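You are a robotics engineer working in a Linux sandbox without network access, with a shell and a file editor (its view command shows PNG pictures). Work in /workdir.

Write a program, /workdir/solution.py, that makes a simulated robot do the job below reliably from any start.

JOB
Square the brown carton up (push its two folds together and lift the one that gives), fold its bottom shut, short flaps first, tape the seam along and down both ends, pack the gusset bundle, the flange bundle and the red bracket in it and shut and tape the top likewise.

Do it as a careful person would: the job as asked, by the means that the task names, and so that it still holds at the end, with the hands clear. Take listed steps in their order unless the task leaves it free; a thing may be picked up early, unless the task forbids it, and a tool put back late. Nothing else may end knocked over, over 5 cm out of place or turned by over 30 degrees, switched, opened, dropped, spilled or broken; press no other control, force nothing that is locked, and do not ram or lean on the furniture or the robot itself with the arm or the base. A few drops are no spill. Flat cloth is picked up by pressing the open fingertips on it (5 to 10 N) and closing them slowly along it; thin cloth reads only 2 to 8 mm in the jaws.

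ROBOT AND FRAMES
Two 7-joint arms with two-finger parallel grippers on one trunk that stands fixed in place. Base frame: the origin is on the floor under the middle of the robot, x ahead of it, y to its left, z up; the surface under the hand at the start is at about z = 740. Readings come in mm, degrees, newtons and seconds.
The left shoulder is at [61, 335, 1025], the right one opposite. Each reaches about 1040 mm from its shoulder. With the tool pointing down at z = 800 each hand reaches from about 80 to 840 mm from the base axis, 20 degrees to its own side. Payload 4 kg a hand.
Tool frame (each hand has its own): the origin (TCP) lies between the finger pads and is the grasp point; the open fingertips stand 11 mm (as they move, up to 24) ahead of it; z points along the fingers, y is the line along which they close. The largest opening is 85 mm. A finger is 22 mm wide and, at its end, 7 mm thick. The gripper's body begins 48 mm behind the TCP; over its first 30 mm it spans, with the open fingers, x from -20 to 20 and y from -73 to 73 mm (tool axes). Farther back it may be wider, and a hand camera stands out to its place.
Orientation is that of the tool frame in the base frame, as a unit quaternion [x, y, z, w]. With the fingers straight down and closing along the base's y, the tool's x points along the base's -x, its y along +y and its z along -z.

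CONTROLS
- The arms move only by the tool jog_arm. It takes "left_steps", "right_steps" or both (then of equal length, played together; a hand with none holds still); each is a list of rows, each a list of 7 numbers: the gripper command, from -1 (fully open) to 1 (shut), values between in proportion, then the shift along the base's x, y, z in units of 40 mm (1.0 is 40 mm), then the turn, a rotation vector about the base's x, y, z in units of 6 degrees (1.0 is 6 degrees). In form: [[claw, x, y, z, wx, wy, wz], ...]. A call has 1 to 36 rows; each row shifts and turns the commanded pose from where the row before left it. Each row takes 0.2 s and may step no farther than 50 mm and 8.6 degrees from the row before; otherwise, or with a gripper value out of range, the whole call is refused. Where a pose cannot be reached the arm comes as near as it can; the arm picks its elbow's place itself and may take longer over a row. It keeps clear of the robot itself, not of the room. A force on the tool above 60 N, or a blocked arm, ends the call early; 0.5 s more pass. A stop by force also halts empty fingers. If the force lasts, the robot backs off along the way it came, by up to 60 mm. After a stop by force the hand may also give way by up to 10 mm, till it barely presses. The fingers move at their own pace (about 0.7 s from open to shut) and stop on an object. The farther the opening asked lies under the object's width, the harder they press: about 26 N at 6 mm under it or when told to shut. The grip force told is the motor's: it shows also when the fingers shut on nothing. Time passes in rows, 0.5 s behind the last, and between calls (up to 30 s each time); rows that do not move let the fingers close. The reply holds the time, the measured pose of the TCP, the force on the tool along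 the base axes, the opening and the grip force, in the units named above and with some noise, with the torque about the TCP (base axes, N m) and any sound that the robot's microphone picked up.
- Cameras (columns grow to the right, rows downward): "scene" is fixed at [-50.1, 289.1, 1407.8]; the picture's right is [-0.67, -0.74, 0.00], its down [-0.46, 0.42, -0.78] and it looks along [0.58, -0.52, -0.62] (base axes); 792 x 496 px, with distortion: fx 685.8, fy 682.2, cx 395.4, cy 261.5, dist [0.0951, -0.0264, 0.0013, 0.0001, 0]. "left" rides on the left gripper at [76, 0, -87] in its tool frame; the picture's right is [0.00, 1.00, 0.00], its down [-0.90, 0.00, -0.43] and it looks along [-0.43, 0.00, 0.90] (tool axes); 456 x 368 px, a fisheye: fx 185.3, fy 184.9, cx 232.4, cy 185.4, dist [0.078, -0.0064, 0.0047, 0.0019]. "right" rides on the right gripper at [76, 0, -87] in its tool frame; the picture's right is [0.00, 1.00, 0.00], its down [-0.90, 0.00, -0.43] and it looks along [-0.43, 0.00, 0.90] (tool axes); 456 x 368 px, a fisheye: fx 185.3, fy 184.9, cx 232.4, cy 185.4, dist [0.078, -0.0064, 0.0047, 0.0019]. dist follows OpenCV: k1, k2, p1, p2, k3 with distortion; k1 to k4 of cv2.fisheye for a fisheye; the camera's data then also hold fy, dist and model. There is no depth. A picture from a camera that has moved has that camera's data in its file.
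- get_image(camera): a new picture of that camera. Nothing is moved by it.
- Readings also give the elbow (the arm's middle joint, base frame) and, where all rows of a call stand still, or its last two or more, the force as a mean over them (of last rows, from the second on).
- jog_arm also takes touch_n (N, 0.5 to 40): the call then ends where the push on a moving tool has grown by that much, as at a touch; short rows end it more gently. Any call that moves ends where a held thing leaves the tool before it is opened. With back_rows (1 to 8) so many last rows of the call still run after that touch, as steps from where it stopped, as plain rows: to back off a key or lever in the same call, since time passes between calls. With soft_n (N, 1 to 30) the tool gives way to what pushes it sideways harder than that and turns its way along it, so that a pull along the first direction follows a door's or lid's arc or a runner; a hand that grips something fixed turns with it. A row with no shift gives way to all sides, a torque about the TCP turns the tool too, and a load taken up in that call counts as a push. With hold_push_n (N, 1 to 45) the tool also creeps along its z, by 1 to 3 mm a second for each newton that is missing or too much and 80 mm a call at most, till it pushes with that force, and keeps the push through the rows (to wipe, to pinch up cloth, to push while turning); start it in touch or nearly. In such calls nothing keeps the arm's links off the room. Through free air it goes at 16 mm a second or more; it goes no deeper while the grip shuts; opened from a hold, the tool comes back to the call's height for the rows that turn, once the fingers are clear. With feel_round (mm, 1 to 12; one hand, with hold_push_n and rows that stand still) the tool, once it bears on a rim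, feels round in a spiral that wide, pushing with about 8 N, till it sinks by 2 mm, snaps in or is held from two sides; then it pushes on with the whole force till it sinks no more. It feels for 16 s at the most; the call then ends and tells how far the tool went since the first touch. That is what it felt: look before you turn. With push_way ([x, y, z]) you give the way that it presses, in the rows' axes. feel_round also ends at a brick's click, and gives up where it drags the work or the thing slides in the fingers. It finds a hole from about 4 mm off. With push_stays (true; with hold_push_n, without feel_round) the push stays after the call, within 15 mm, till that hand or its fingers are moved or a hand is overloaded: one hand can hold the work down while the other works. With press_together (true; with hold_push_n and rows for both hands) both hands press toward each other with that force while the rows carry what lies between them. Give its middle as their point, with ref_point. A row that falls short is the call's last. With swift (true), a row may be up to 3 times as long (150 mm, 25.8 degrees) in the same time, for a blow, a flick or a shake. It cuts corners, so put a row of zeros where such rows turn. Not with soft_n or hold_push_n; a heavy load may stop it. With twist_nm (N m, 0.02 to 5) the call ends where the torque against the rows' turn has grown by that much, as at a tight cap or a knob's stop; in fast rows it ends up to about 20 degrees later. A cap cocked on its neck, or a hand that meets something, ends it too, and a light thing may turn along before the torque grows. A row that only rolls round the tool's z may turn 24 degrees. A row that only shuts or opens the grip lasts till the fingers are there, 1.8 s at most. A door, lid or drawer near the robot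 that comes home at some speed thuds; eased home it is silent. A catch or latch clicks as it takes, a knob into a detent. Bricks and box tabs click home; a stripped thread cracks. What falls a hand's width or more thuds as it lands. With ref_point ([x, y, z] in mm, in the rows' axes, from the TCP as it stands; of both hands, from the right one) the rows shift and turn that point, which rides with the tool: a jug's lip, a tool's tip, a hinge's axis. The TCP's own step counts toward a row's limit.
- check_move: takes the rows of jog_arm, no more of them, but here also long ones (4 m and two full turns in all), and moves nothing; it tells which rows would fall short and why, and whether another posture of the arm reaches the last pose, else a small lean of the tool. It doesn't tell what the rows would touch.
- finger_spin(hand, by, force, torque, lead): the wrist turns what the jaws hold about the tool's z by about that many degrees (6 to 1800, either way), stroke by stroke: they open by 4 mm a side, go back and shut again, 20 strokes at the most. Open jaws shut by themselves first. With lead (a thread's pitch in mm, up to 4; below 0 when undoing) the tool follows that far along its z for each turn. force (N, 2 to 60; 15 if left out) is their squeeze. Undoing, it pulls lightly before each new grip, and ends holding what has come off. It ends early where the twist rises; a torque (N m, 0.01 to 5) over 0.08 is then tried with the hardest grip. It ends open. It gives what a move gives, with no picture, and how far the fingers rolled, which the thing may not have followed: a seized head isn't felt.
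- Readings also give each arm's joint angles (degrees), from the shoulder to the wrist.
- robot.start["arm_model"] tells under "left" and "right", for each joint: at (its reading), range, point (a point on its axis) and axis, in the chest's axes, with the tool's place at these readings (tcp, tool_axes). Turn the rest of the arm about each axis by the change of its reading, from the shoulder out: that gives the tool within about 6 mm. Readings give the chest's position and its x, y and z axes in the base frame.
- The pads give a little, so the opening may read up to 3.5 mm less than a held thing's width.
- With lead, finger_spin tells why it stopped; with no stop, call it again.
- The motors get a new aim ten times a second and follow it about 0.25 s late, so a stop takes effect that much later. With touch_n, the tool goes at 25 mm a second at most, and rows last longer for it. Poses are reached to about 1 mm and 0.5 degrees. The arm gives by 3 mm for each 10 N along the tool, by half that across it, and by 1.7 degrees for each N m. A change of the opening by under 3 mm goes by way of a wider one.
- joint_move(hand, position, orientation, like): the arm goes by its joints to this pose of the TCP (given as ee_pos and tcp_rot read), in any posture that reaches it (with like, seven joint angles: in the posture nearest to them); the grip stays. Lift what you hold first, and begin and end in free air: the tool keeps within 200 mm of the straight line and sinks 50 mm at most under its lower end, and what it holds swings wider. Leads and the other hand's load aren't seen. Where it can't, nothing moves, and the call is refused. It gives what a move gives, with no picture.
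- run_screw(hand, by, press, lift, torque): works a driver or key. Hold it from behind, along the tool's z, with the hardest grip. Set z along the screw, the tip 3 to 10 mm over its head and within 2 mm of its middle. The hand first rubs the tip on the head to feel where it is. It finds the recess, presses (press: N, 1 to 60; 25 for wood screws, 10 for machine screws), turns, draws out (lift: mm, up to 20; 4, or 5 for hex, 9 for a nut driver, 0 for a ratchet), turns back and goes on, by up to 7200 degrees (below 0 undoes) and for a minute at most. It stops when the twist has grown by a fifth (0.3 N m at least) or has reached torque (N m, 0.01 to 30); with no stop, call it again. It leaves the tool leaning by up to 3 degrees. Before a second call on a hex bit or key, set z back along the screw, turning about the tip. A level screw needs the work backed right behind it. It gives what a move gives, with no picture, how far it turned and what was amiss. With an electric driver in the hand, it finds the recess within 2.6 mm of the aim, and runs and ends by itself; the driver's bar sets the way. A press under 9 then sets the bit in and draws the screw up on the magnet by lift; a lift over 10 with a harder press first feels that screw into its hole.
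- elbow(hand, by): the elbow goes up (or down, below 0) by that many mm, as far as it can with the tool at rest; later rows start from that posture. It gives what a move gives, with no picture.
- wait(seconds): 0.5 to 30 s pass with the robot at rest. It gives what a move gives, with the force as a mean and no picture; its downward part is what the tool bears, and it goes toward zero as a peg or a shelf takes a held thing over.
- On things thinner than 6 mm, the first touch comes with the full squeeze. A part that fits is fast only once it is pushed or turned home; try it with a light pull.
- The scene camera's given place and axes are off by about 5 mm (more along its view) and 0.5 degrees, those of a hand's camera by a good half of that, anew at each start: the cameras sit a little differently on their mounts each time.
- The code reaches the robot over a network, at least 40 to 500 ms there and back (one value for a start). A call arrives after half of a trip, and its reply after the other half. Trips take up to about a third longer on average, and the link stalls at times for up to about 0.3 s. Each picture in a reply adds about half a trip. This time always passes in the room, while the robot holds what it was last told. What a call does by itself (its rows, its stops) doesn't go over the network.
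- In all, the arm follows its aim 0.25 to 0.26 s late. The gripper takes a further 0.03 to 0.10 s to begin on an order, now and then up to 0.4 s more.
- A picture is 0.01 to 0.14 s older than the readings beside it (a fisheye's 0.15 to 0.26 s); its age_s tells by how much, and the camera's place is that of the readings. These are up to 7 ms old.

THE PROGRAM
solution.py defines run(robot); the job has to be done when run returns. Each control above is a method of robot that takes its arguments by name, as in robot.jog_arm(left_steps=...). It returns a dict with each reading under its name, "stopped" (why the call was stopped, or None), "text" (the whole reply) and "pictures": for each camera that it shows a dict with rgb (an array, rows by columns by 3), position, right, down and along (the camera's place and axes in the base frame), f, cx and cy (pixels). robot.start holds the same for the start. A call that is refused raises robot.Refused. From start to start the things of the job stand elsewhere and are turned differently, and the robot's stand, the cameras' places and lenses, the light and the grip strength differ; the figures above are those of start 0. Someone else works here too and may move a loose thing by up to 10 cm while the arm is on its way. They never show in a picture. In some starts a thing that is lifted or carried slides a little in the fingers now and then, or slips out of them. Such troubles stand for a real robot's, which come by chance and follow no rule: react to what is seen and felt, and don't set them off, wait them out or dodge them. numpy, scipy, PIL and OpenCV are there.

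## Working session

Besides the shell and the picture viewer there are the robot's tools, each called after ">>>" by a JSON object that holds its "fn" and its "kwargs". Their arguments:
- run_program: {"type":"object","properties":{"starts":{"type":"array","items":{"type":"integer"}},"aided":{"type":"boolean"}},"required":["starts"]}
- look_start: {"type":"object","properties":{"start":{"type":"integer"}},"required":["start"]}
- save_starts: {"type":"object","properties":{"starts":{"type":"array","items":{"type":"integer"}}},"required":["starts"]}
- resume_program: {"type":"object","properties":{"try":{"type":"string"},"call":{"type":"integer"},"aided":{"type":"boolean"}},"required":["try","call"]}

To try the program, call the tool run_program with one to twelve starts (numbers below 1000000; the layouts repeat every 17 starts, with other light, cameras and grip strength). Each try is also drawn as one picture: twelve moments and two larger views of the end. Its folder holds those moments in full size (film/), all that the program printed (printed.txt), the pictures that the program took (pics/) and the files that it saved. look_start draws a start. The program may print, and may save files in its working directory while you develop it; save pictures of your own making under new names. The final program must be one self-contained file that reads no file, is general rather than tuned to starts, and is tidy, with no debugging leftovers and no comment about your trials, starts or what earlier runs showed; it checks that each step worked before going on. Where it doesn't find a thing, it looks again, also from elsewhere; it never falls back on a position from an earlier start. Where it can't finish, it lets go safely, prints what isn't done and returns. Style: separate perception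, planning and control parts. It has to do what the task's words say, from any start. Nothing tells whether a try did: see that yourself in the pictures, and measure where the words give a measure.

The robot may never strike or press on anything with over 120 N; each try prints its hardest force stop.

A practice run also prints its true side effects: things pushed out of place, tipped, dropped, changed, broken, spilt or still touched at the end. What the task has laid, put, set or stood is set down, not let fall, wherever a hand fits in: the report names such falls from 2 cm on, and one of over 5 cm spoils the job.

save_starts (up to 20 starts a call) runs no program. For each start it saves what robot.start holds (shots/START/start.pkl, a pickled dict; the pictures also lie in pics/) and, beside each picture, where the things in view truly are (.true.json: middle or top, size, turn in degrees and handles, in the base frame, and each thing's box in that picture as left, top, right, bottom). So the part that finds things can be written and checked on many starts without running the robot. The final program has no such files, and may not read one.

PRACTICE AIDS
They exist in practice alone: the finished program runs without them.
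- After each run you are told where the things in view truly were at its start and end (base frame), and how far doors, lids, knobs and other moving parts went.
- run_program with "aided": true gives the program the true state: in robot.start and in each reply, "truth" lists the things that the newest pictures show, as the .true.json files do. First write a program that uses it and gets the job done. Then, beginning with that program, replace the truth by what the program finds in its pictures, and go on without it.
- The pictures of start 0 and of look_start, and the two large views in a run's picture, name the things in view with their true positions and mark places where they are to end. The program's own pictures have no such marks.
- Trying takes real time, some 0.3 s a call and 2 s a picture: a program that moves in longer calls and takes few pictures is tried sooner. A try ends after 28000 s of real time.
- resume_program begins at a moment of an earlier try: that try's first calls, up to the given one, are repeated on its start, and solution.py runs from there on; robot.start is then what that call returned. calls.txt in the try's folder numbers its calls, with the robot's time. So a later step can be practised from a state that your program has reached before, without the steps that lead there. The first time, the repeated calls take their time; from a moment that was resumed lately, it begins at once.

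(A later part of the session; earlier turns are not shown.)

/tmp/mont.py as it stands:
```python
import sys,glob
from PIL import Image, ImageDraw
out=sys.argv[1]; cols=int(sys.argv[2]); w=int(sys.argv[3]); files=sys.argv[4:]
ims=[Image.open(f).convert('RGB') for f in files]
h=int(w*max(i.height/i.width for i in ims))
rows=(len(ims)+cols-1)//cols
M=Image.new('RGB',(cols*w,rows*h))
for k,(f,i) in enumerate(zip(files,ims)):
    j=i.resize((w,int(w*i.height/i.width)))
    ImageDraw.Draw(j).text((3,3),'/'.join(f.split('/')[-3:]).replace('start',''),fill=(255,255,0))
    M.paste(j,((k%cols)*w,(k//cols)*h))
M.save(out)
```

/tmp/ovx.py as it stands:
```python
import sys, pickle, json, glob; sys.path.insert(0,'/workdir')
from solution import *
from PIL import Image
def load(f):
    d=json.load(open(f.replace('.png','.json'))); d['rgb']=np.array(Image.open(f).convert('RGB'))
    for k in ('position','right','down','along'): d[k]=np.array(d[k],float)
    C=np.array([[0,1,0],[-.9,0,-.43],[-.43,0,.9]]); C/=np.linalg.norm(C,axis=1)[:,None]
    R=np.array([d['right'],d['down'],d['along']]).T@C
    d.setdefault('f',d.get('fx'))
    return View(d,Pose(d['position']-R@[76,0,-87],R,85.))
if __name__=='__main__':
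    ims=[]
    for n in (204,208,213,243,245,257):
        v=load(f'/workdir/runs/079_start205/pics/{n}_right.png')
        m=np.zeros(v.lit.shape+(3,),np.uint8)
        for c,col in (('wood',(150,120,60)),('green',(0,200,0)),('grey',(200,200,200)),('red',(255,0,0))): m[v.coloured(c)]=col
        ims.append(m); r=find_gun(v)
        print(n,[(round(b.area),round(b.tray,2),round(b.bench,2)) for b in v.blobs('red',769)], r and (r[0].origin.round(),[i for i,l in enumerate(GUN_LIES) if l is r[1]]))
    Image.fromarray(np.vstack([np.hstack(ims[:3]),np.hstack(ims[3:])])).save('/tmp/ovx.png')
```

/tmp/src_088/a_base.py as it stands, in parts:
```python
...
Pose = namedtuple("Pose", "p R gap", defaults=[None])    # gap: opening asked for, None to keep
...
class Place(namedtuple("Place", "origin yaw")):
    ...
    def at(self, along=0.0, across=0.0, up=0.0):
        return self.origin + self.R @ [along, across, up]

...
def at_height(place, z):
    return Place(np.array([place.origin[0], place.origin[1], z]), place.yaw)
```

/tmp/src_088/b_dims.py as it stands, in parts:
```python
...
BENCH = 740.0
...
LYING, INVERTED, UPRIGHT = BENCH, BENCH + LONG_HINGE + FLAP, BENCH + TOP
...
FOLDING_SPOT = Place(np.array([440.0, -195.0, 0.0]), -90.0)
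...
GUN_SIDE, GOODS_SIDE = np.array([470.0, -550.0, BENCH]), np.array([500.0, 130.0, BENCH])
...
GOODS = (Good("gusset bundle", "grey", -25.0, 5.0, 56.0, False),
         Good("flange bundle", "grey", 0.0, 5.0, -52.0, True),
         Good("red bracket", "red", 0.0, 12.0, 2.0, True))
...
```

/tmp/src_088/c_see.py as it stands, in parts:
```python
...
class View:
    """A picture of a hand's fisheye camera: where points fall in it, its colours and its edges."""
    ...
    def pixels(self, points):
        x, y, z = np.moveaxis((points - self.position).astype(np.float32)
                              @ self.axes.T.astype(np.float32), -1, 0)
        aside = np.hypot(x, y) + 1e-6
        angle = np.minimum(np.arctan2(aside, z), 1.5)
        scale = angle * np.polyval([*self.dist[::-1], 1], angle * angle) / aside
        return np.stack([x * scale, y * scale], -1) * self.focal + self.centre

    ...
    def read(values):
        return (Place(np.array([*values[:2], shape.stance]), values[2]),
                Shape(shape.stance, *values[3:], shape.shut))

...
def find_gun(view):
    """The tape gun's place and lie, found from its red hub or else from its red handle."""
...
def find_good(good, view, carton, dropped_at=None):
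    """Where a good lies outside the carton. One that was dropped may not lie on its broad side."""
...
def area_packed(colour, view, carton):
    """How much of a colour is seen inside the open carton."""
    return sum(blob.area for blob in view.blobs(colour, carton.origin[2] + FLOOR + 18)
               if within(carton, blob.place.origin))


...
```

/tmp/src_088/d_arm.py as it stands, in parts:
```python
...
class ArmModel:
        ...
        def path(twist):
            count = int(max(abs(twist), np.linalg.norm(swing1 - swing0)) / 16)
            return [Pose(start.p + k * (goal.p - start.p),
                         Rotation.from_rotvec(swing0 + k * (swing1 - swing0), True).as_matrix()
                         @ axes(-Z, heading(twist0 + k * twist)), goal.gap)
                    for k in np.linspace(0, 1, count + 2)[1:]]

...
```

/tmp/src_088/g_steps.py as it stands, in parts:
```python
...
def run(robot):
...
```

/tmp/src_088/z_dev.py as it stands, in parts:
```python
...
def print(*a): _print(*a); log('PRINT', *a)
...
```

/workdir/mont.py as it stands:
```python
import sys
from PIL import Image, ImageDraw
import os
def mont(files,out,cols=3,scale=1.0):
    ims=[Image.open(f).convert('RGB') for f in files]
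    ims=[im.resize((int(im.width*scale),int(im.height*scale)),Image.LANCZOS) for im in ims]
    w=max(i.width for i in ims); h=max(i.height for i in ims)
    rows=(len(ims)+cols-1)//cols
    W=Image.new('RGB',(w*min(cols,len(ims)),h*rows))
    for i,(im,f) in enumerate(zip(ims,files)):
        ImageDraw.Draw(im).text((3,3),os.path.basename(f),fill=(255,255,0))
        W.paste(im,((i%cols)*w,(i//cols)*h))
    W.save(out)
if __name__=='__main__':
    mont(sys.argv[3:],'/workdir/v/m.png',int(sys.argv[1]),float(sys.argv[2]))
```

View /tmp/g088.png

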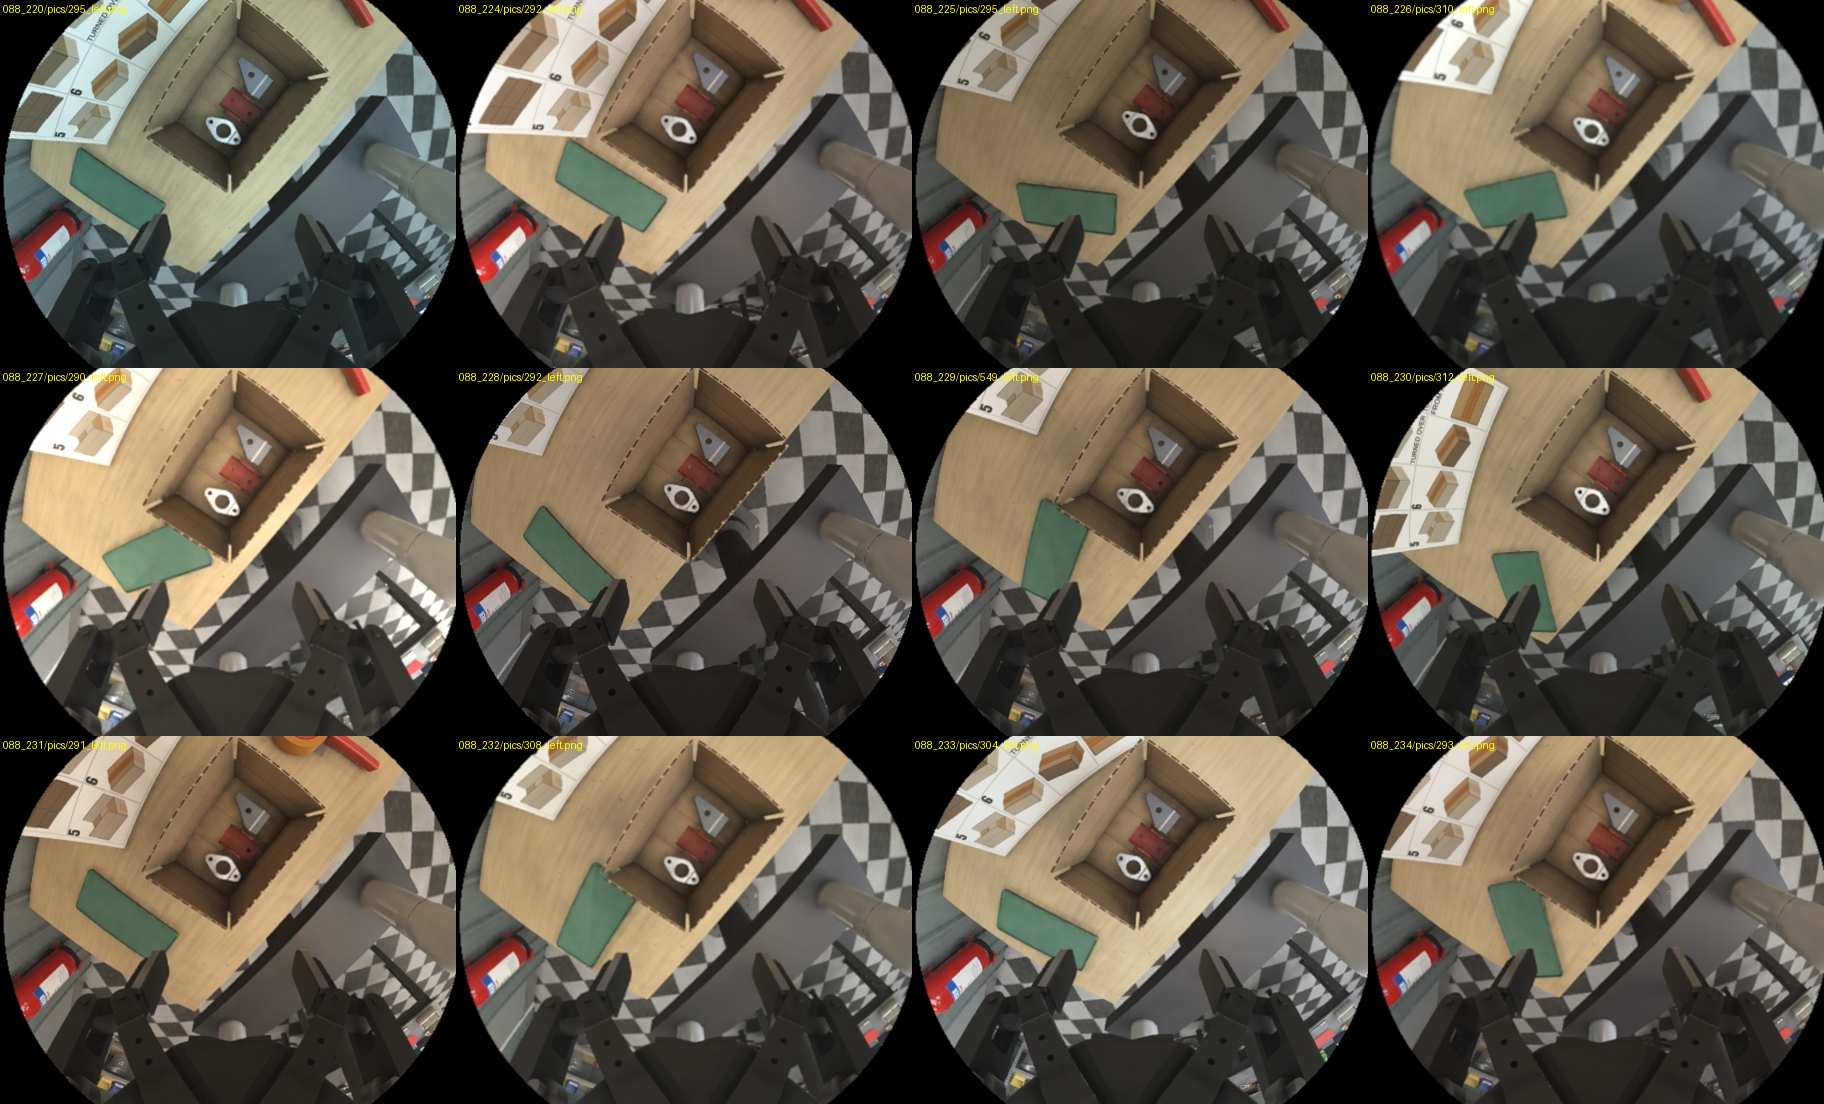

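View /tmp/t229.png

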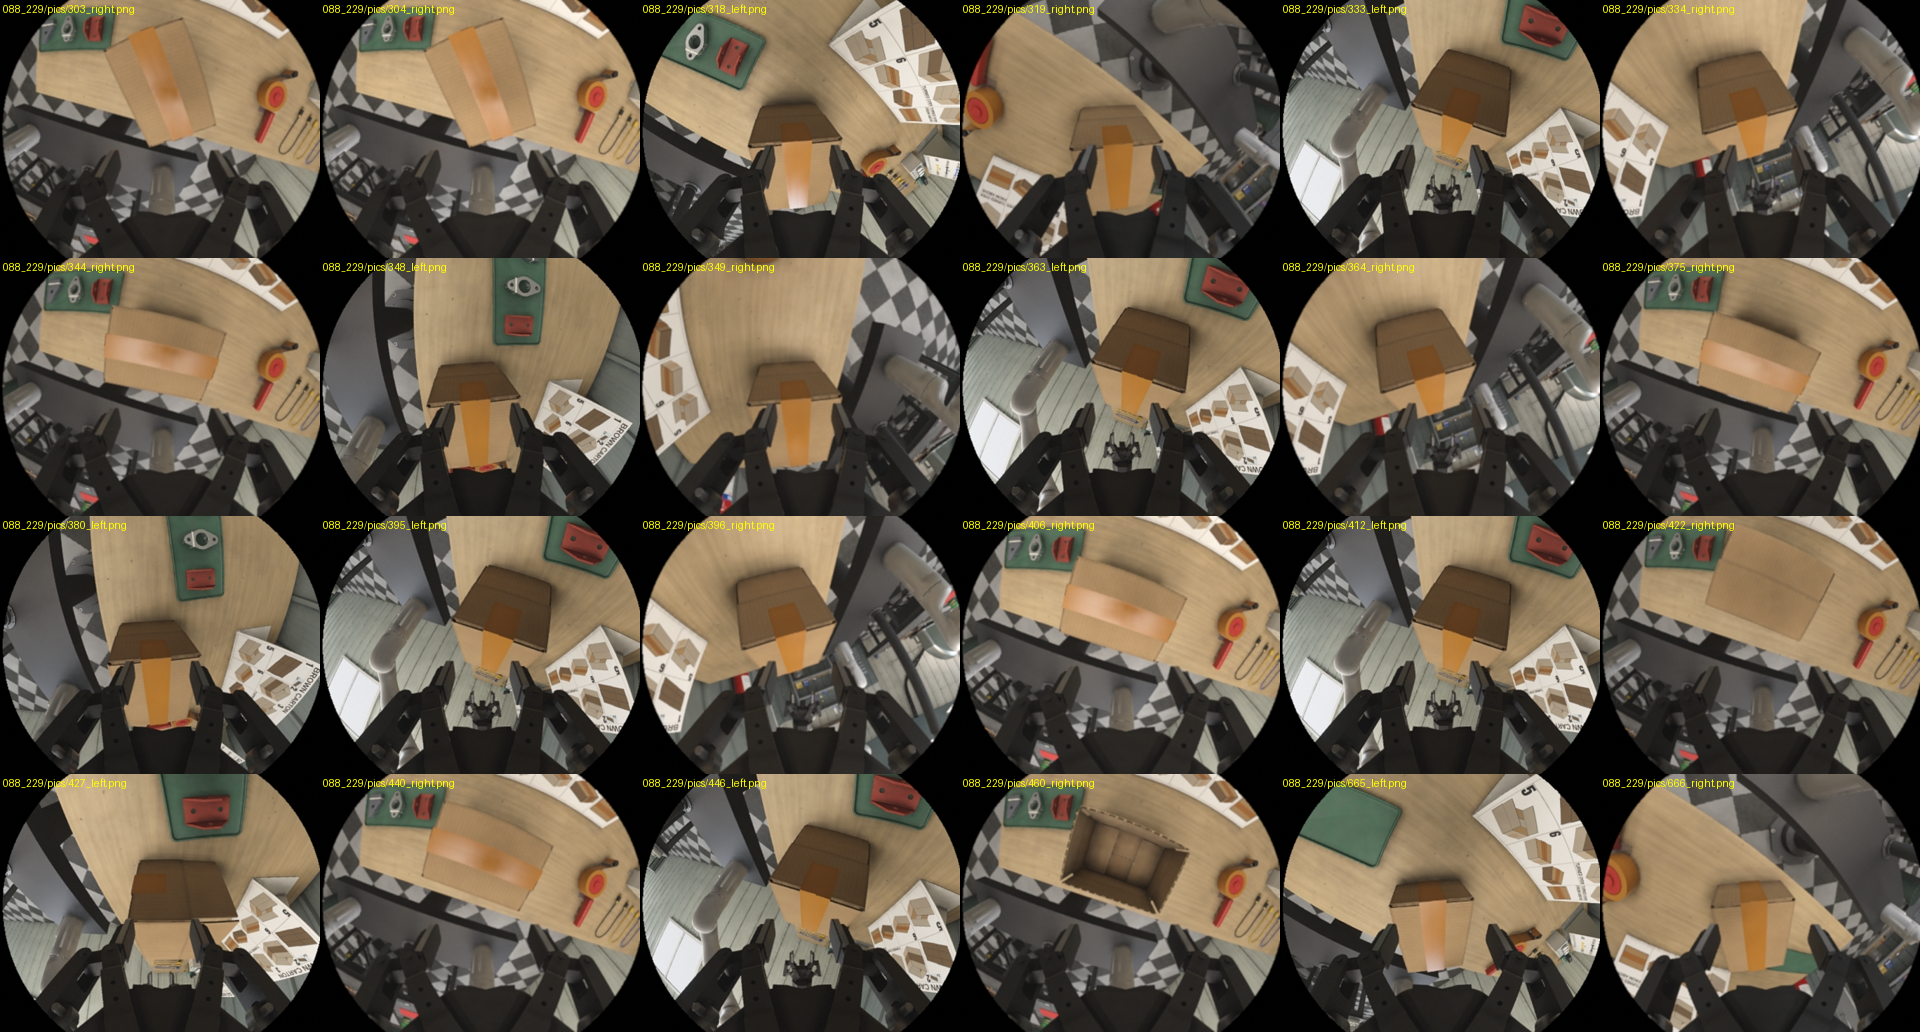

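```bash
cd /workdir && awk 'NR>=333 && NR<=346' runs/088_start229/calls.txt | cut -c1-260; echo; awk 'NR>=446 && NR<=461' runs/088_start229/calls.txt | cut -c1-260; sed -n 61,153p src/g_steps.py; grep -n "ATTEMPTS" src/*.py; grep -n "def turning_over" -B32 -A22 src/e_paths.py
```

```text
333 873.5 s get_image
334 876.9 s jog_arm
335 882.2 s jog_arm
336 884.4 s jog_arm
337 887.1 s jog_arm
338 889.3 s jog_arm
339 891.2 s jog_arm
340 892.8 s jog_arm
341 893.8 s jog_arm
342 896.8 s joint_move
343 898.8 s jog_arm
344 900.6 s jog_arm
345 902.1 s jog_arm
346 902.4 s get_image

446 1192.3 s jog_arm
447 1194.6 s jog_arm
448 1196.8 s jog_arm
449 1198.3 s jog_arm
450 1201.3 s jog_arm
451 1201.6 s get_image
452 1202.7 s get_image
453 1205.8 s jog_arm
454 1207.4 s jog_arm
455 1207.7 s get_image
456 1210.5 s jog_arm
457 1212.9 s jog_arm
458 1214.4 s jog_arm
459 1214.7 s get_image
460 1216.9 s jog_arm
461 1220.1 s jog_arm
    def clamp(self, beside, tight):
        """Come down beside the carton's ends and press on them."""
        self.arms.descend(beside)
        self.arms.play(tight, speed=30)
        if min(END[hand] * self.arms.force(hand) @ self.carton.along for hand in HANDS) < 3:
            self.let_go()
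            raise Trouble("the carton is not between the hands")

    def let_go(self):
        """Part the hands from the carton's ends and lift them past it."""
        left, right = (self.arms.pose(hand).p for hand in HANDS)
        between_hands = Place((left + right) / 2, heading_of(right - left))
        self.carton = at_height(between_hands, self.shape.stance)
        aims = dict(self.arms.aim)
        apart, above = ({hand: shifted(aims[hand], END[hand] * out * self.carton.along + up * Z)
                         for hand in HANDS} for out, up in ((25, 0), (45, 130)))
        if self.arms.move(apart, speed=40):
            self.arms.go(apart)
        self.arms.go(above)

    def slide_to(self, spot):
        """Slide the standing carton to a spot, unless it is there."""
        goal = at_height(spot, self.shape.stance)
        if self.carton.agrees(goal, 20, 6):
            return
        beside, tight, *way = self.reach_carton(lambda: sliding(self.arms.model, self.carton, goal))
        self.clamp(beside, tight)
        self.arms.move(in_turn(way), speed=60, turn=20)
        self.let_go()


class Forming(Worker):
    """Squaring the carton, standing it up and turning it over, and folding its flaps."""

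    def square(self):
        arms = self.arms
        if not self.shape:
            self.look_for_carton(FLAT)
        shear = self.shape.shear

        def plan():
            return [lifted(on_folds(self.carton, shear, -16, -16), 100),
                    on_folds(self.carton, shear, -9, -9), *squaring(self.carton, shear)[0]]

        beside, *raising = self.reach_carton(plan)
        stop = arms.move(beside, touch_n=9)
        if stop:
            if shear < 10:
                self.make_room("left" if "left hand" in stop else "right")
            raise Trouble("there was no room for the fingers beside a fold")
        arms.play(on_folds(self.carton, shear, *((18, 13) if shear < 10 else (5, 2))), speed=25)
        arms.play(in_turn(raising[:3]), speed=40, rest=2)
        arms.play(in_turn(raising[3:]), speed=60)
        self.carton = squaring(self.carton, shear)[1]
        off_fold = shifted(raising[-1]["right"], 48 * Z + 15 * self.carton.along)
        arms.move({"right": off_fold}, speed=30)
        arms.move({"right": shifted(arms.aim["right"], 60 * Z),
                   "left": shifted(arms.aim["left"], 100 * Z - 30 * self.carton.along)})

    def make_room(self, hand):
        """Press on the flat carton and draw it away from what lies beside this hand's fold."""
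        before, self.carton = self.carton, self.carton.moved(-16 * END[hand])
        self.arms.play(in_turn([lifted(self.arms.aim, 40), on_flat_carton(before, 15)]), rest=0)
        self.arms.play(in_turn([on_flat_carton(before, 0), on_flat_carton(self.carton, 0),
                                on_flat_carton(self.carton, 20)]), speed=20)

    def is_square(self):
        return self.look_for_carton(*ON_ITS_SIDE).shear > SQUARE_ENOUGH

    def carry(self, stages, spot=None):
        """Clamp the carton between the hands, take it through stages() and set it down."""
        def clamps(stage, half):
            return both_hands(clamp_from_side, stage[0], half, *stage[1:])

        def plan():
            first, *others = stages()
            return [lifted(clamps((*first[:2], first[2] + 15), 145), 110), clamps(first, 135),
                    *[clamps(stage, 105) for stage in (first, *others)]]

        beside, tight, *way, down = self.reach_carton(plan, spot)
        self.clamp(beside, tight)
        if not self.arms.move(in_turn(way), turn=28):
            self.arms.move(down, speed=15, touch_n=4)
        self.let_go()

    def stand_up(self):
        if self.shape.shear < SQUARE_ENOUGH:
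            self.square()
        else:
            self.carry(lambda: standing_up(self.carton, self.shape.shear))

    def is_inverted(self):
        return self.look_for_carton(Shape(INVERTED), *ON_ITS_SIDE).stance == INVERTED
src/g_steps.py:5:ATTEMPTS = 7
src/g_steps.py:561:        for _ in range(ATTEMPTS):
107-
108-def sliding(models, carton, goal):
109-    """Steps that come down beside the standing carton's ends, clamp it and slide it to a goal.
110-
111-    A hand leans aside along its wall where it would come too near to its shoulder.
112-    """
113-    way = [on_the_way(carton, goal, k) for k in np.linspace(0, 1, 7)]
114-    stages = [(carton, 138, 115), (carton, 130, 20), *[(place, 107, 20) for place in way]]
115-
116-    def path(hand, roll):
117-        return [clamp_from_above(hand, *stage, roll=roll) for stage in stages]
118-
119-    paths = [path(hand, models[hand].easiest(partial(path, hand), (10, 30, -30), 4))
120-             for hand in HANDS]
121-    return [dict(zip(HANDS, poses)) for poses in zip(*paths)]
122-
123-
124-def standing_up(carton, shear):
125-    """Stages (place, roll, tilt, skew) that take the lying carton onto its top flaps.
126-
127-    It shears freely, and leaning walls slide out from between the hands. So the right hand
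128-    presses a little higher than the left one, and the fingertips lie flat as soon as they can.
129-    """
130-    middle = carton.moved(WIDTH / 2 * cos(shear), 0, WIDTH / 2 * sin(shear) - 6)
131-    lift, high = middle.moved(up=35), at_height(FOLDING_SPOT, 900)
132-    stages = ([(middle, 0, 48), (lift, 0, 42)]
133-              + [(on_the_way(lift, high, k), 0, tilt) for k, tilt in ((0.5, 26), (1, 14))]
134-              + [(high, roll, max(1, 14 - roll / 4)) for roll in range(15, 91, 15)]
135-              + [(at_height(high, INVERTED + up), 90, 1) for up in (20, -15)])
136-    return [(*stage, 0.25 * (90 - shear)) for stage in stages]
137-
138-
139:def turning_over(carton):
140-    """Stages (place, roll, tilt) that take the carton from its top flaps onto its bottom."""
141-    high = at_height(FOLDING_SPOT, INVERTED + 65)
142-    return ([(carton, 20, 35), (carton.moved(up=65), 20, 35)]
143-            + [(high, 20, tilt) for tilt in (25, 15, 5, 0)]
144-            + [(high, 20 - roll, 0) for roll in range(15, 181, 15)]
145-            + [(high, -160, tilt) for tilt in (-5, -15, -25, -35)]
146-            + [(at_height(high, UPRIGHT + up), -160, -35) for up in (20, -22)])
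147-
148-
149-# ---- flaps
150-def on_short_flap(hand, carton, angle, off=0.0):
151-    """Shut fingertips on the outer face of this hand's short flap, folded in by `angle`."""
152-    outward = END[hand] * carton.along
153-    R = leaning(hand, carton, np.interp(angle, [130, 160], [25, 8]))
154-    normal = outward * cos(angle) + Z * sin(angle)
155-    point = (carton.at(END[hand] * (HALF_LENGTH - 2), 0, SHORT_HINGE)
156-             + 53 * (Z * cos(angle) - outward * sin(angle)) + normal * (2 + off))
157-    return placed(point, R, [-FINGER_HALF * np.sign(normal @ R[:, 0]), 0, 24], 0)
158-
159-
160-def on_long_flap(hand, carton, angle, off=0.0):
161-    """Shut fingertips on a long flap: the left hand has the near one, the right the far one."""
```

```bash
cd /workdir && python3 - <<'E'
import glob,os,json,subprocess
import numpy as np
S=[220,224,225,226,227,228,229,230,231,232,233,234]
fs=[]
for n in S:
    p=sorted(glob.glob(f'runs/088_start{n}/pics/*.png'))
    names=[os.path.basename(f) for f in p]
    k=[i for i in range(1,len(p)) if 'left' in names[i] and 'left' in names[i-1]][0]
    # pairs left,right before the packing: the last is the clamp for turning, the one before it the sliding
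    pairs=[i for i in range(k) if 'left' in names[i] and 'right' in names[i+1] and int(names[i+1][:3])==int(names[i][:3])+1]
    i=pairs[-1]; fs+=[p[i],p[i+1]]
subprocess.run(['python3','/tmp/mont.py','/tmp/b088.png','6','320']+fs)
E
```

```text
(no output)
```

View /tmp/b088.png

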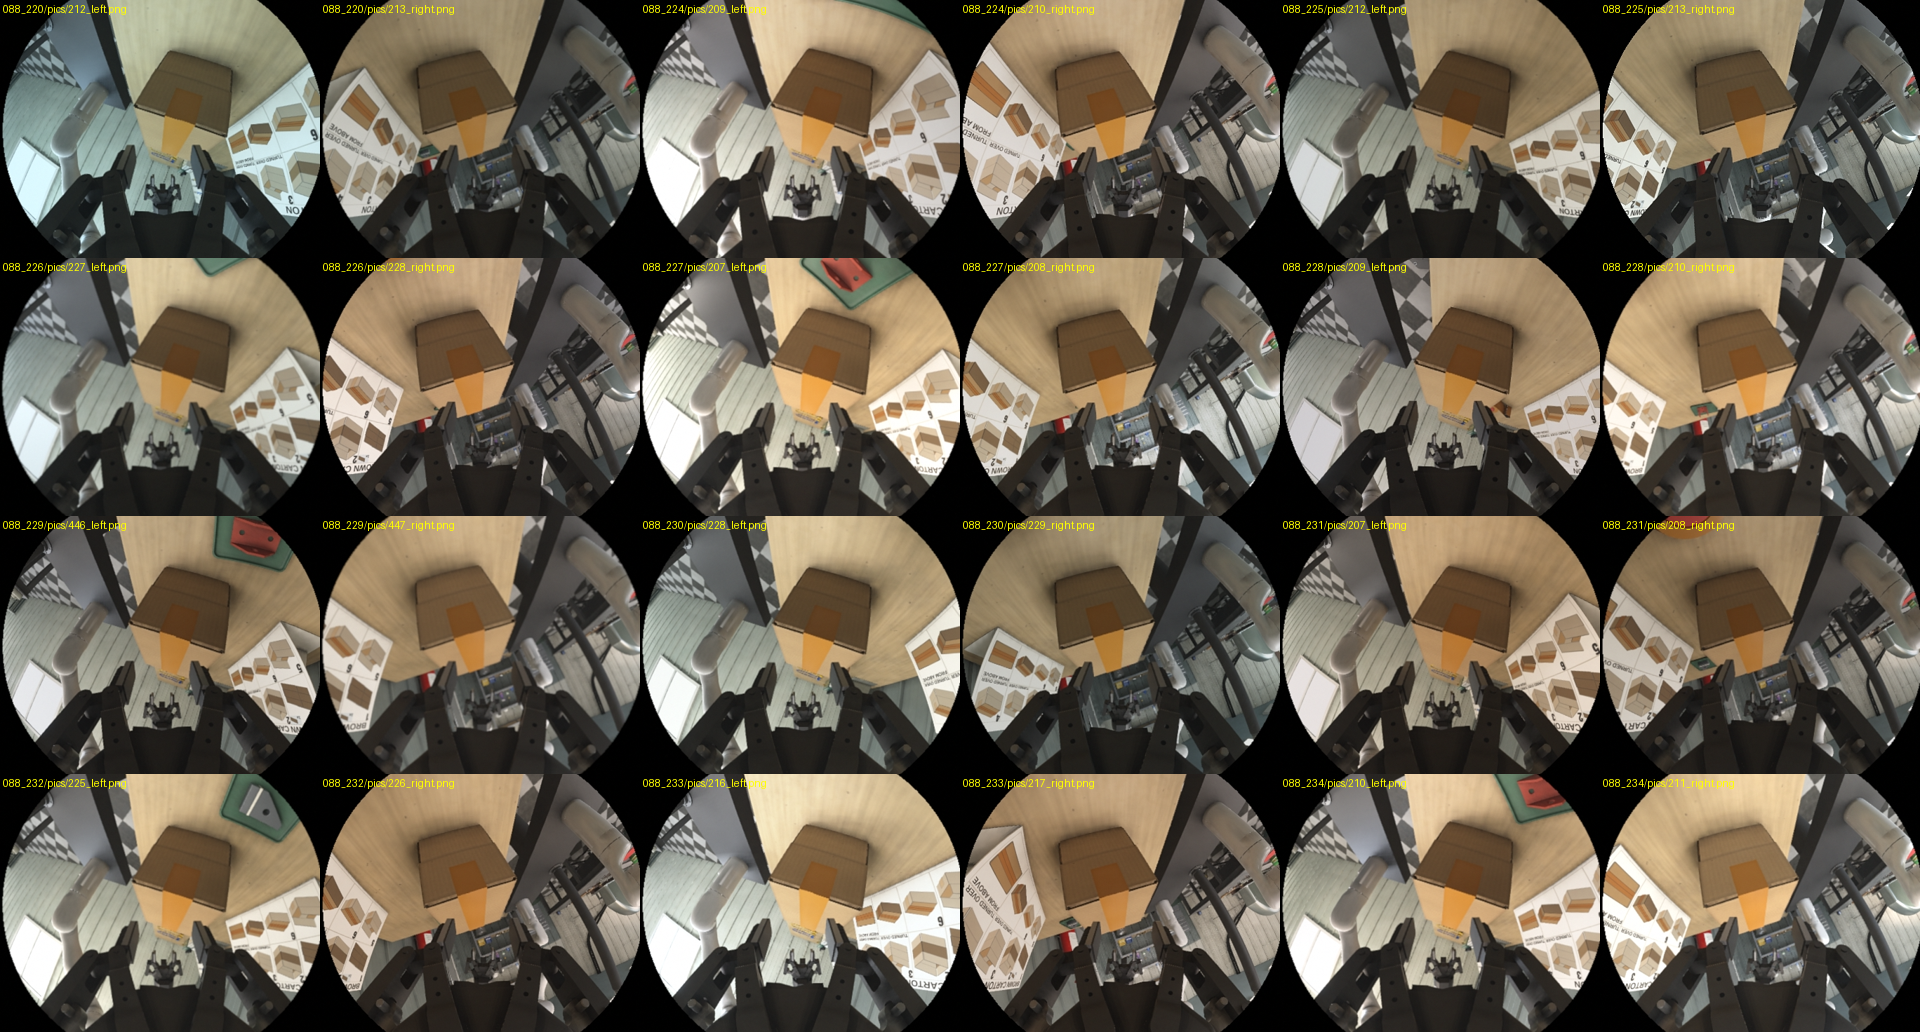

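```bash
cd /workdir; for n in 226 230; do ls runs/088_start$n/pics | grep png | head -16 | tr '\n' ' '; echo; sed -n 22,62p runs/088_start$n/calls.txt | awk '{printf "%s:%s:%s ",$1,$2,substr($4,1,3)}'; echo; done; echo; sed -n 22,50p runs/088_start227/calls.txt | awk '{printf "%s:%s:%s ",$1,$2,substr($4,1,3)}'; echo; echo; sed -n 300,425p runs/088_start229/calls.txt | awk '{printf "%s:%s:%s ",$1,$2,substr($4,1,3)}'; python3 /tmp/mont.py /tmp/s088.png 6 320 $(ls runs/088_start226/pics/*.png | sed -n 7,12p) $(ls runs/088_start230/pics/*.png | sed -n 7,12p) $(ls runs/088_start226/film/0[1-3]* runs/088_start230/film/0[1-3]*)
```

```text
000_left.png 000_right.png 000_scene.png 006_right.png 010_left.png 011_right.png 028_right.png 034_left.png 035_right.png 050_right.png 054_left.png 055_right.png 070_right.png 074_left.png 075_right.png 087_right.png 
22:86.4:jog 23:86.7:get 24:87.2:get 25:90.2:jog 26:96.3:jog 27:99.3:jog 28:100.8:jog 29:103.1:jog 30:105.2:jog 31:106.9:jog 32:108.4:jog 33:114.2:jog 34:115.8:jog 35:116.2:get 36:123.1:jog 37:125.4:jog 38:125.8:get 39:126.3:get 40:129.6:jog 41:135.7:jog 42:138.1:jog 43:145.4:jog 44:148.2:jog 45:150.4:jog 46:152.5:jog 47:153.7:jog 48:161.9:jog 49:164.0:jog 50:164.4:get 51:170.6:jog 52:172.2:jog 53:172.6:get 54:173.1:get 55:176.3:jog 56:181.7:jog 57:187.1:jog 58:208.0:wai 59:211.5:jog 60:213.5:jog 61:214.5:jog 62:219.0:jog 
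000_left.png 000_right.png 000_scene.png 006_right.png 010_left.png 011_right.png 028_right.png 036_left.png 037_right.png 052_right.png 056_left.png 057_right.png 072_right.png 076_left.png 077_right.png 089_right.png 
22:85.3:jog 23:87.7:jog 24:88.1:get 25:88.8:get 26:93.4:jog 27:99.6:jog 28:102.8:jog 29:104.8:jog 30:107.3:jog 31:109.5:jog 32:111.3:jog 33:113.5:jog 34:120.3:jog 35:120.7:get 36:126.8:jog 37:129.9:jog 38:130.5:get 39:131.2:get 40:134.5:jog 41:140.7:jog 42:143.3:jog 43:150.5:jog 44:153.3:jog 45:155.7:jog 46:157.9:jog 47:159.4:jog 48:167.7:jog 49:169.9:jog 50:170.4:get 51:176.8:jog 52:178.5:jog 53:179.1:get 54:179.8:get 55:183.3:jog 56:188.7:jog 57:194.3:jog 58:215.2:wai 59:218.8:jog 60:221.0:jog 61:222.2:jog 62:228.1:jog 

22:75.2:jog 23:75.3:get 24:75.4:get 25:78.2:jog 26:84.0:jog 27:86.2:jog 28:93.5:jog 29:95.5:jog 30:97.5:jog 31:99.3:jog 32:100.3:jog 33:108.4:jog 34:110.2:jog 35:110.3:get 36:116.0:jog 37:117.4:jog 38:117.4:get 39:117.5:get 40:120.3:jog 41:125.3:jog 42:130.4:jog 43:151.0:wai 44:154.2:jog 45:155.9:jog 46:156.7:jog 47:162.2:jog 48:162.2:get 49:168.8:jog 50:168.9:get 

300:792.8:jog 301:794.3:jog 302:794.9:get 303:795.2:get 304:798.6:jog 305:803.9:jog 306:806.8:jog 307:809.4:jog 308:810.8:jog 309:812.4:jog 310:814.3:jog 311:815.2:jog 312:819.3:joi 313:822.2:joi 314:823.2:jog 315:824.9:jog 316:825.2:get 317:825.6:get 318:828.5:jog 319:834.5:jog 320:836.9:jog 321:841.0:jog 322:843.1:jog 323:845.1:jog 324:851.7:joi 325:855.9:joi 326:857.8:jog 327:858.1:get 328:865.5:joi 329:869.3:jog 330:871.1:jog 331:872.7:jog 332:873.1:get 333:873.5:get 334:876.9:jog 335:882.2:jog 336:884.4:jog 337:887.1:jog 338:889.3:jog 339:891.2:jog 340:892.8:jog 341:893.8:jog 342:896.8:joi 343:898.8:jog 344:900.6:jog 345:902.1:jog 346:902.4:get 347:902.7:get 348:906.0:jog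 349:912.0:jog 350:914.9:jog 351:916.6:jog 352:918.8:jog 353:920.8:jog 354:922.4:jog 355:926.1:joi 356:932.0:jog 357:932.2:get 358:938.9:joi 359:942.5:jog 360:944.2:jog 361:945.8:jog 362:946.1:get 363:946.5:get 364:949.7:jog 365:955.7:jog 366:958.1:jog 367:966.6:jog 368:968.8:jog 369:970.7:jog 370:978.0:joi 371:981.9:jog 372:982.2:get 373:989.5:joi 374:993.6:jog 375:995.5:jog 376:995.8:get 377:996.2:get 378:999.2:jog 379:1005.2:jog 380:1008.1:jog 381:1014.8:jog 382:1017.3:jog 383:1019.4:jog 384:1021.4:jog 385:1022.6:jog 386:1030.9:jog 387:1032.8:jog 388:1034.5:jog 389:1034.7:get 390:1041.6:joi 391:1046.2:joi 392:1047.6:jog 393:1049.3:jog 394:1049.7:get 395:1050.1:get 396:1053.8:jog 397:1059.7:jog 398:1062.1:jog 399:1070.1:jog 400:1076.3:jog 401:1078.9:jog 402:1081.1:jog 403:1083.1:jog 404:1084.6:jog 405:1086.2:jog 406:1090.7:jog 407:1092.3:jog 408:1092.5:get 409:1096.6:joi 410:1098.8:jog 411:1099.0:get 412:1108.2:joi 413:1109.4:jog 414:1111.8:jog 415:1112.1:get 416:1115.2:jog 417:1118.4:jog 418:1120.8:jog 419:1124.5:jog 420:1130.4:jog 421:1130.7:get 422:1133.5:jog 423:1137.3:jog 424:1139.5:jog 425:1141.2:jog 
```

View /tmp/s088.png

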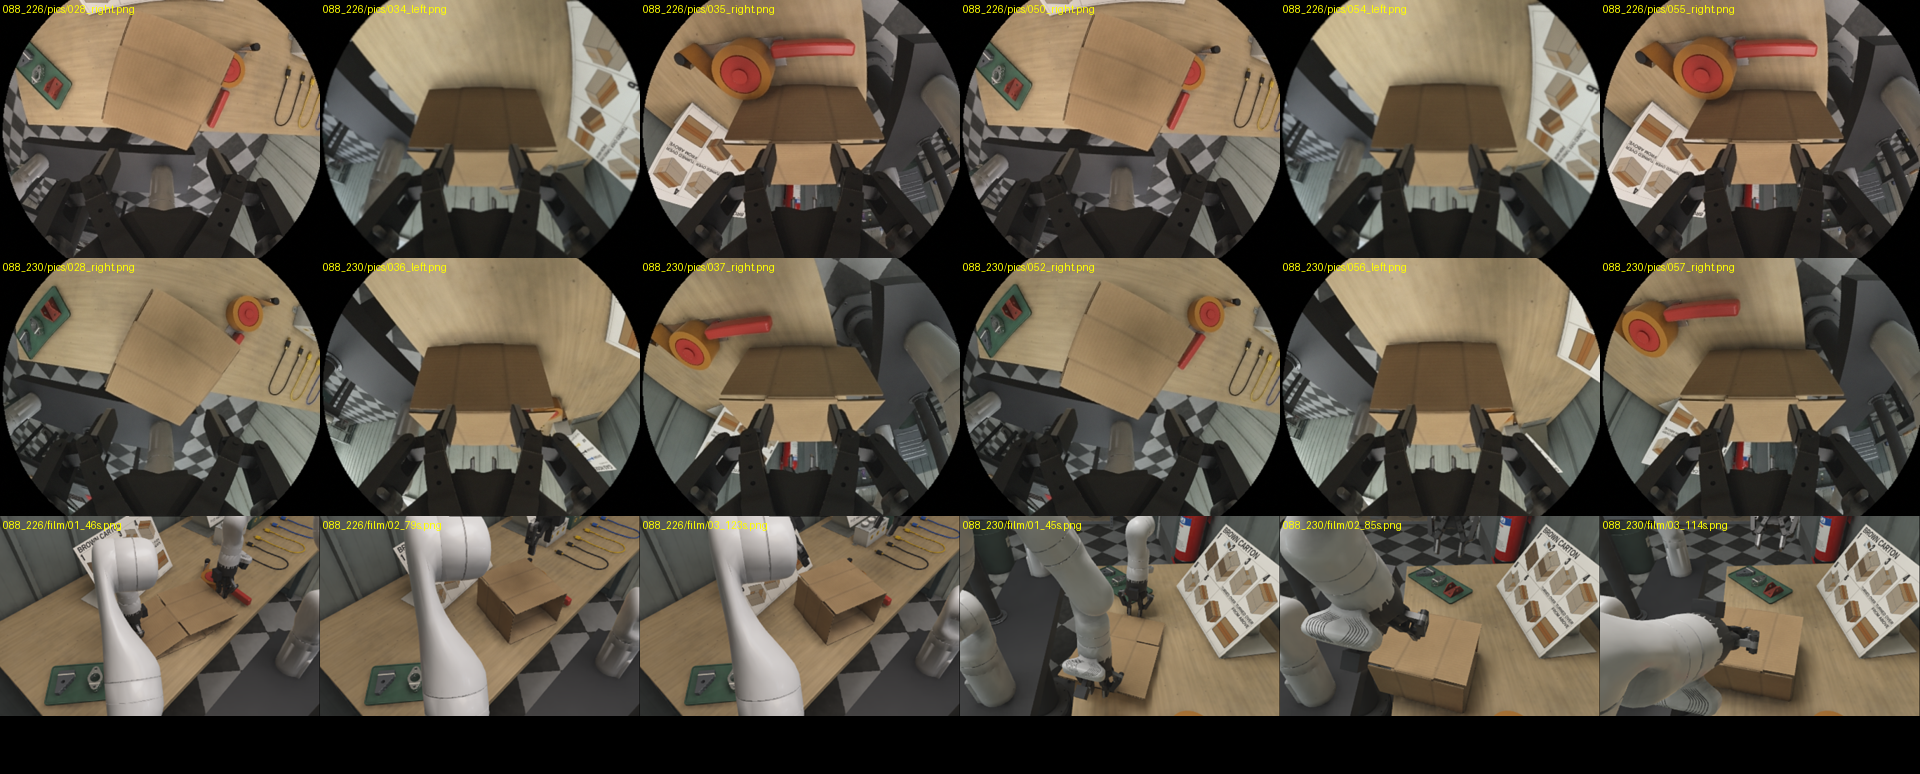

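```bash
cd /workdir && cat > /tmp/stress.py <<'E'
import sys; sys.path.insert(0,'/tmp')
from ovx import *
import glob,os,warnings; warnings.simplefilter('ignore')
def loadv(f,gain):
    d=json.load(open(f.replace('.png','.json'))); d['rgb']=np.clip(np.array(Image.open(f).convert('RGB'))*np.array(gain),0,255).astype(np.uint8)
    for k in ('position','right','down','along'): d[k]=np.array(d[k],float)
    C=np.array([[0,1,0],[-.9,0,-.43],[-.43,0,.9]]); C/=np.linalg.norm(C,axis=1)[:,None]
    R=np.array([d['right'],d['down'],d['along']]).T@C
    d.setdefault('f',d.get('fx'))
    return View(d,Pose(d['position']-R@[76,0,-87],R,85.))
cart=at_height(FOLDING_SPOT,UPRIGHT)
n=int(sys.argv[1])
p=sorted(glob.glob(f'runs/088_start{n}/pics/*.png')); names=[os.path.basename(f) for f in p]
k=[i for i in range(1,len(p)) if 'left' in names[i] and 'left' in names[i-1]][0]-1
goods=p[k:k+15]
gun=[f for f in p[:k] if 'right' in f and np.linalg.norm(np.array(json.load(open(f.replace('.png','.json')))['position'])[:2]-GUN_SIDE[:2])<120][:1]
for name,gain in (('same',[1,1,1]),('dark.75',[.75]*3),('dark.62',[.62]*3),('bright1.4',[1.4]*3),('green',[.85,1,.9]),('magenta',[1.14,1,1.1]),('blue',[.92,1,1.14]),('yellow',[1.08,1,.86])):
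    out=[]
    for i,g in enumerate(GOODS):
        out.append(''.join('y' if find_good(g,loadv(goods[5*i+j],gain),cart) else '-' for j in (0,1)))
        out.append(round(area_packed(g.colour,loadv(goods[5*i+4],gain),cart)))
    v=loadv(goods[0],gain)
    print(n,name,out,[bool(find_gun(loadv(f,gain))) for f in gun],round(float(np.exp(np.percentile(v.tint[...,2][v.free],80))-12)),flush=True)
E
(python3 /tmp/stress.py 227 > /tmp/s1.txt & python3 /tmp/stress.py 232 > /tmp/s2.txt; wait); cat /tmp/s1.txt /tmp/s2.txt
```

```text
227 same ['yy', 2888, 'yy', 5876, 'yy', 3212] [True] 183
227 dark.75 ['yy', 2892, 'yy', 5854, 'yy', 3154] [True] 137
227 dark.62 ['yy', 2880, 'yy', 5852, 'yy', 3136] [True] 113
227 bright1.4 ['yy', 2816, 'yy', 5808, 'yy', 3550] [True] 255
227 green ['yy', 2888, 'yy', 5916, 'yy', 3264] [True] 183
227 magenta ['yy', 2882, 'yy', 5870, 'yy', 3164] [True] 183
227 blue ['yy', 2874, 'yy', 5860, 'yy', 3148] [True] 183
227 yellow ['-y', 1914, 'yy', 2242, 'yy', 3064] [True] 183
232 same ['yy', 2956, 'yy', 5912, 'yy', 3130] [False] 139
232 dark.75 ['yy', 2968, 'yy', 5916, 'yy', 3078] [False] 104
232 dark.62 ['yy', 2962, 'yy', 5850, 'yy', 3046] [False] 86
232 bright1.4 ['yy', 2966, 'yy', 5982, 'yy', 3194] [False] 194
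232 green ['yy', 2966, 'yy', 5946, 'yy', 3196] [False] 139
232 magenta ['yy', 2944, 'yy', 5904, 'yy', 3050] [False] 139
232 blue ['yy', 2952, 'yy', 5898, 'yy', 3064] [False] 139
232 yellow ['yy', 2730, 'yy', 5592, 'yy', 3108] [False] 139
```

```bash
cd /workdir && cat > /tmp/cast3.py <<'E'
import sys; sys.path.insert(0,'/tmp')
from ovx import *
import glob,re,os,warnings; warnings.simplefilter('ignore')
def gate(a,b,l): return (a > -0.1) & (b > 0.11) & (a+b>0.08)& (a + b < 0.75) & (l > np.log(100))
def cur(t,g):
    a,b,l=t.T; w=gate(a,b,l); return np.median(a[w]),np.median(b[w])
def geo(t,g):
    a,b,l=g.T; w=gate(a,b,l); return np.median(a[w]),np.median(b[w])
def prev(t,g):
    a,b,l=t.T; w=(a > 0.02) & (b > 0.12) & (a + b < 0.75) & (l > np.log(100)); return np.median(a[w]),np.median(b[w])
grid=np.array([(x,y,BENCH) for x in np.arange(350,750,8.) for y in np.arange(-750,300,8.)])
T=[None,(0.13,0.36),(0.05,0.36),(0.2,0.38),(0.13,0.40),(0.25,0.25),(0.0,0.18),(0.2,0.18)]
errs={t:[] for t in T}
for d in sorted(glob.glob('/workdir/runs/088_start*')):
    p=sorted(glob.glob(d+'/pics/*.png')); names=[os.path.basename(f) for f in p]
    k=[i for i in range(1,len(p)) if 'left' in names[i] and 'left' in names[i-1]][0]-1
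    goods=[p[k+i] for i in (0,1,4,5,6,9,10,11,14)]
    D=[]
    for f in goods:
        v=load(f); tt=cv2.GaussianBlur(v.tint,(0,0),0.8); px=v.pixels(grid); px=np.rint(px[v.at(v.free,px)]).astype(int)
        D.append((tt[::2,::2][v.free[::2,::2]],tt[px[:,1],px[:,0]]))
    ref=np.median([cur(*x) for x in D],0)
    for t in T:
        off=np.array([*(np.array(t)-ref if t else (0,0)),0])
        for x in D: errs[t].append([np.nan_to_num(np.abs(np.array(e(x[0]+off,x[1]+off))-ref-off[:2]).max(),nan=9) for e in (prev,cur,geo)])
for t in T: e=np.array(errs[t]); print(t,'max',e.max(0).round(3),'share>0.05',(e>0.05).mean(0).round(2))
E
python3 /tmp/cast3.py
```

```text
None max [9.    0.021 0.058] share>0.05 [0.03 0.   0.01]
(0.13, 0.36) max [0.023 0.116 0.047] share>0.05 [0.   0.16 0.  ]
(0.05, 0.36) max [0.02  0.034 0.058] share>0.05 [0.   0.   0.01]
(0.2, 0.38) max [0.109 0.12  0.066] share>0.05 [0.18 0.23 0.02]
(0.13, 0.4) max [0.023 0.146 0.047] share>0.05 [0.  0.2 0. ]
(0.25, 0.25) max [0.021 0.025 0.068] share>0.05 [0.   0.   0.01]
(0.0, 0.18) max [0.096 0.018 0.073] share>0.05 [0.14 0.   0.01]
(0.2, 0.18) max [0.018 0.02  0.065] share>0.05 [0.   0.   0.01]
```

```bash
cd /workdir && python3 - <<'E'
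s=open('/tmp/cast3.py').read()
s=s.replace("grid=np.array","""def two(t,g,q=75,m=0.14):
    a,b,l=t.T; w=gate(a,b,l); w&=b>np.percentile(b[w],q)-m; return np.median(a[w]),np.median(b[w])
def two2(t,g):
    a,b,l=t.T; w=(a > -0.1) & (b > 0.08) & (a + b < 0.8) & (l > np.log(90)); w&=b>np.percentile(b[w],80)-.14; return np.median(a[w]),np.median(b[w])
def two3(t,g):
    a,b,l=t.T; w=(a > -0.1) & (b > 0.1) & (a + b < 0.75) & (l > np.log(100)); w&=b>np.percentile(b[w],80)-.14; return np.median(a[w]),np.median(b[w])
grid=np.array""").replace("(prev,cur,geo)","(cur,geo,two,two2,two3)").replace("(0.2,0.18)]","(0.2,0.18),(0.27,0.4),(-0.05,0.15),(-0.03,0.3)]").replace("088_start*","08[78]_start*").replace("    goods=[","    if '087_start220' in d or '087_start216' in d: continue\n    goods=[")
open('/tmp/cast3.py','w').write(s)
E
python3 /tmp/cast3.py
```

```text
None max [0.023 0.058 0.023 0.024 0.023] share>0.05 [0.   0.01 0.   0.   0.  ]
(0.13, 0.36) max [0.165 0.047 0.024 0.024 0.024] share>0.05 [0.14 0.   0.   0.   0.  ]
(0.05, 0.36) max [0.055 0.058 0.024 0.024 0.024] share>0.05 [0.01 0.01 0.   0.   0.  ]
(0.2, 0.38) max [0.164 0.066 0.025 0.025 0.025] share>0.05 [0.24 0.02 0.   0.   0.  ]
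(0.13, 0.4) max [0.176 0.047 0.024 0.024 0.024] share>0.05 [0.22 0.   0.   0.   0.  ]
(0.25, 0.25) max [0.034 0.068 0.034 0.033 0.034] share>0.05 [0.   0.01 0.   0.   0.  ]
(0.0, 0.18) max [0.022 0.073 0.022 0.023 0.022] share>0.05 [0.   0.01 0.   0.   0.  ]
(0.2, 0.18) max [0.023 0.065 0.023 0.024 0.023] share>0.05 [0.   0.01 0.   0.   0.  ]
(0.27, 0.4) max [0.128 0.087 0.038 0.038 0.038] share>0.05 [0.36 0.03 0.   0.   0.  ]
(-0.05, 0.15) max [0.025 0.083 0.025 0.022 0.022] share>0.05 [0.   0.01 0.   0.   0.  ]
(-0.03, 0.3) max [0.023 0.074 0.023 0.023 0.023] share>0.05 [0.   0.01 0.   0.   0.  ]
```

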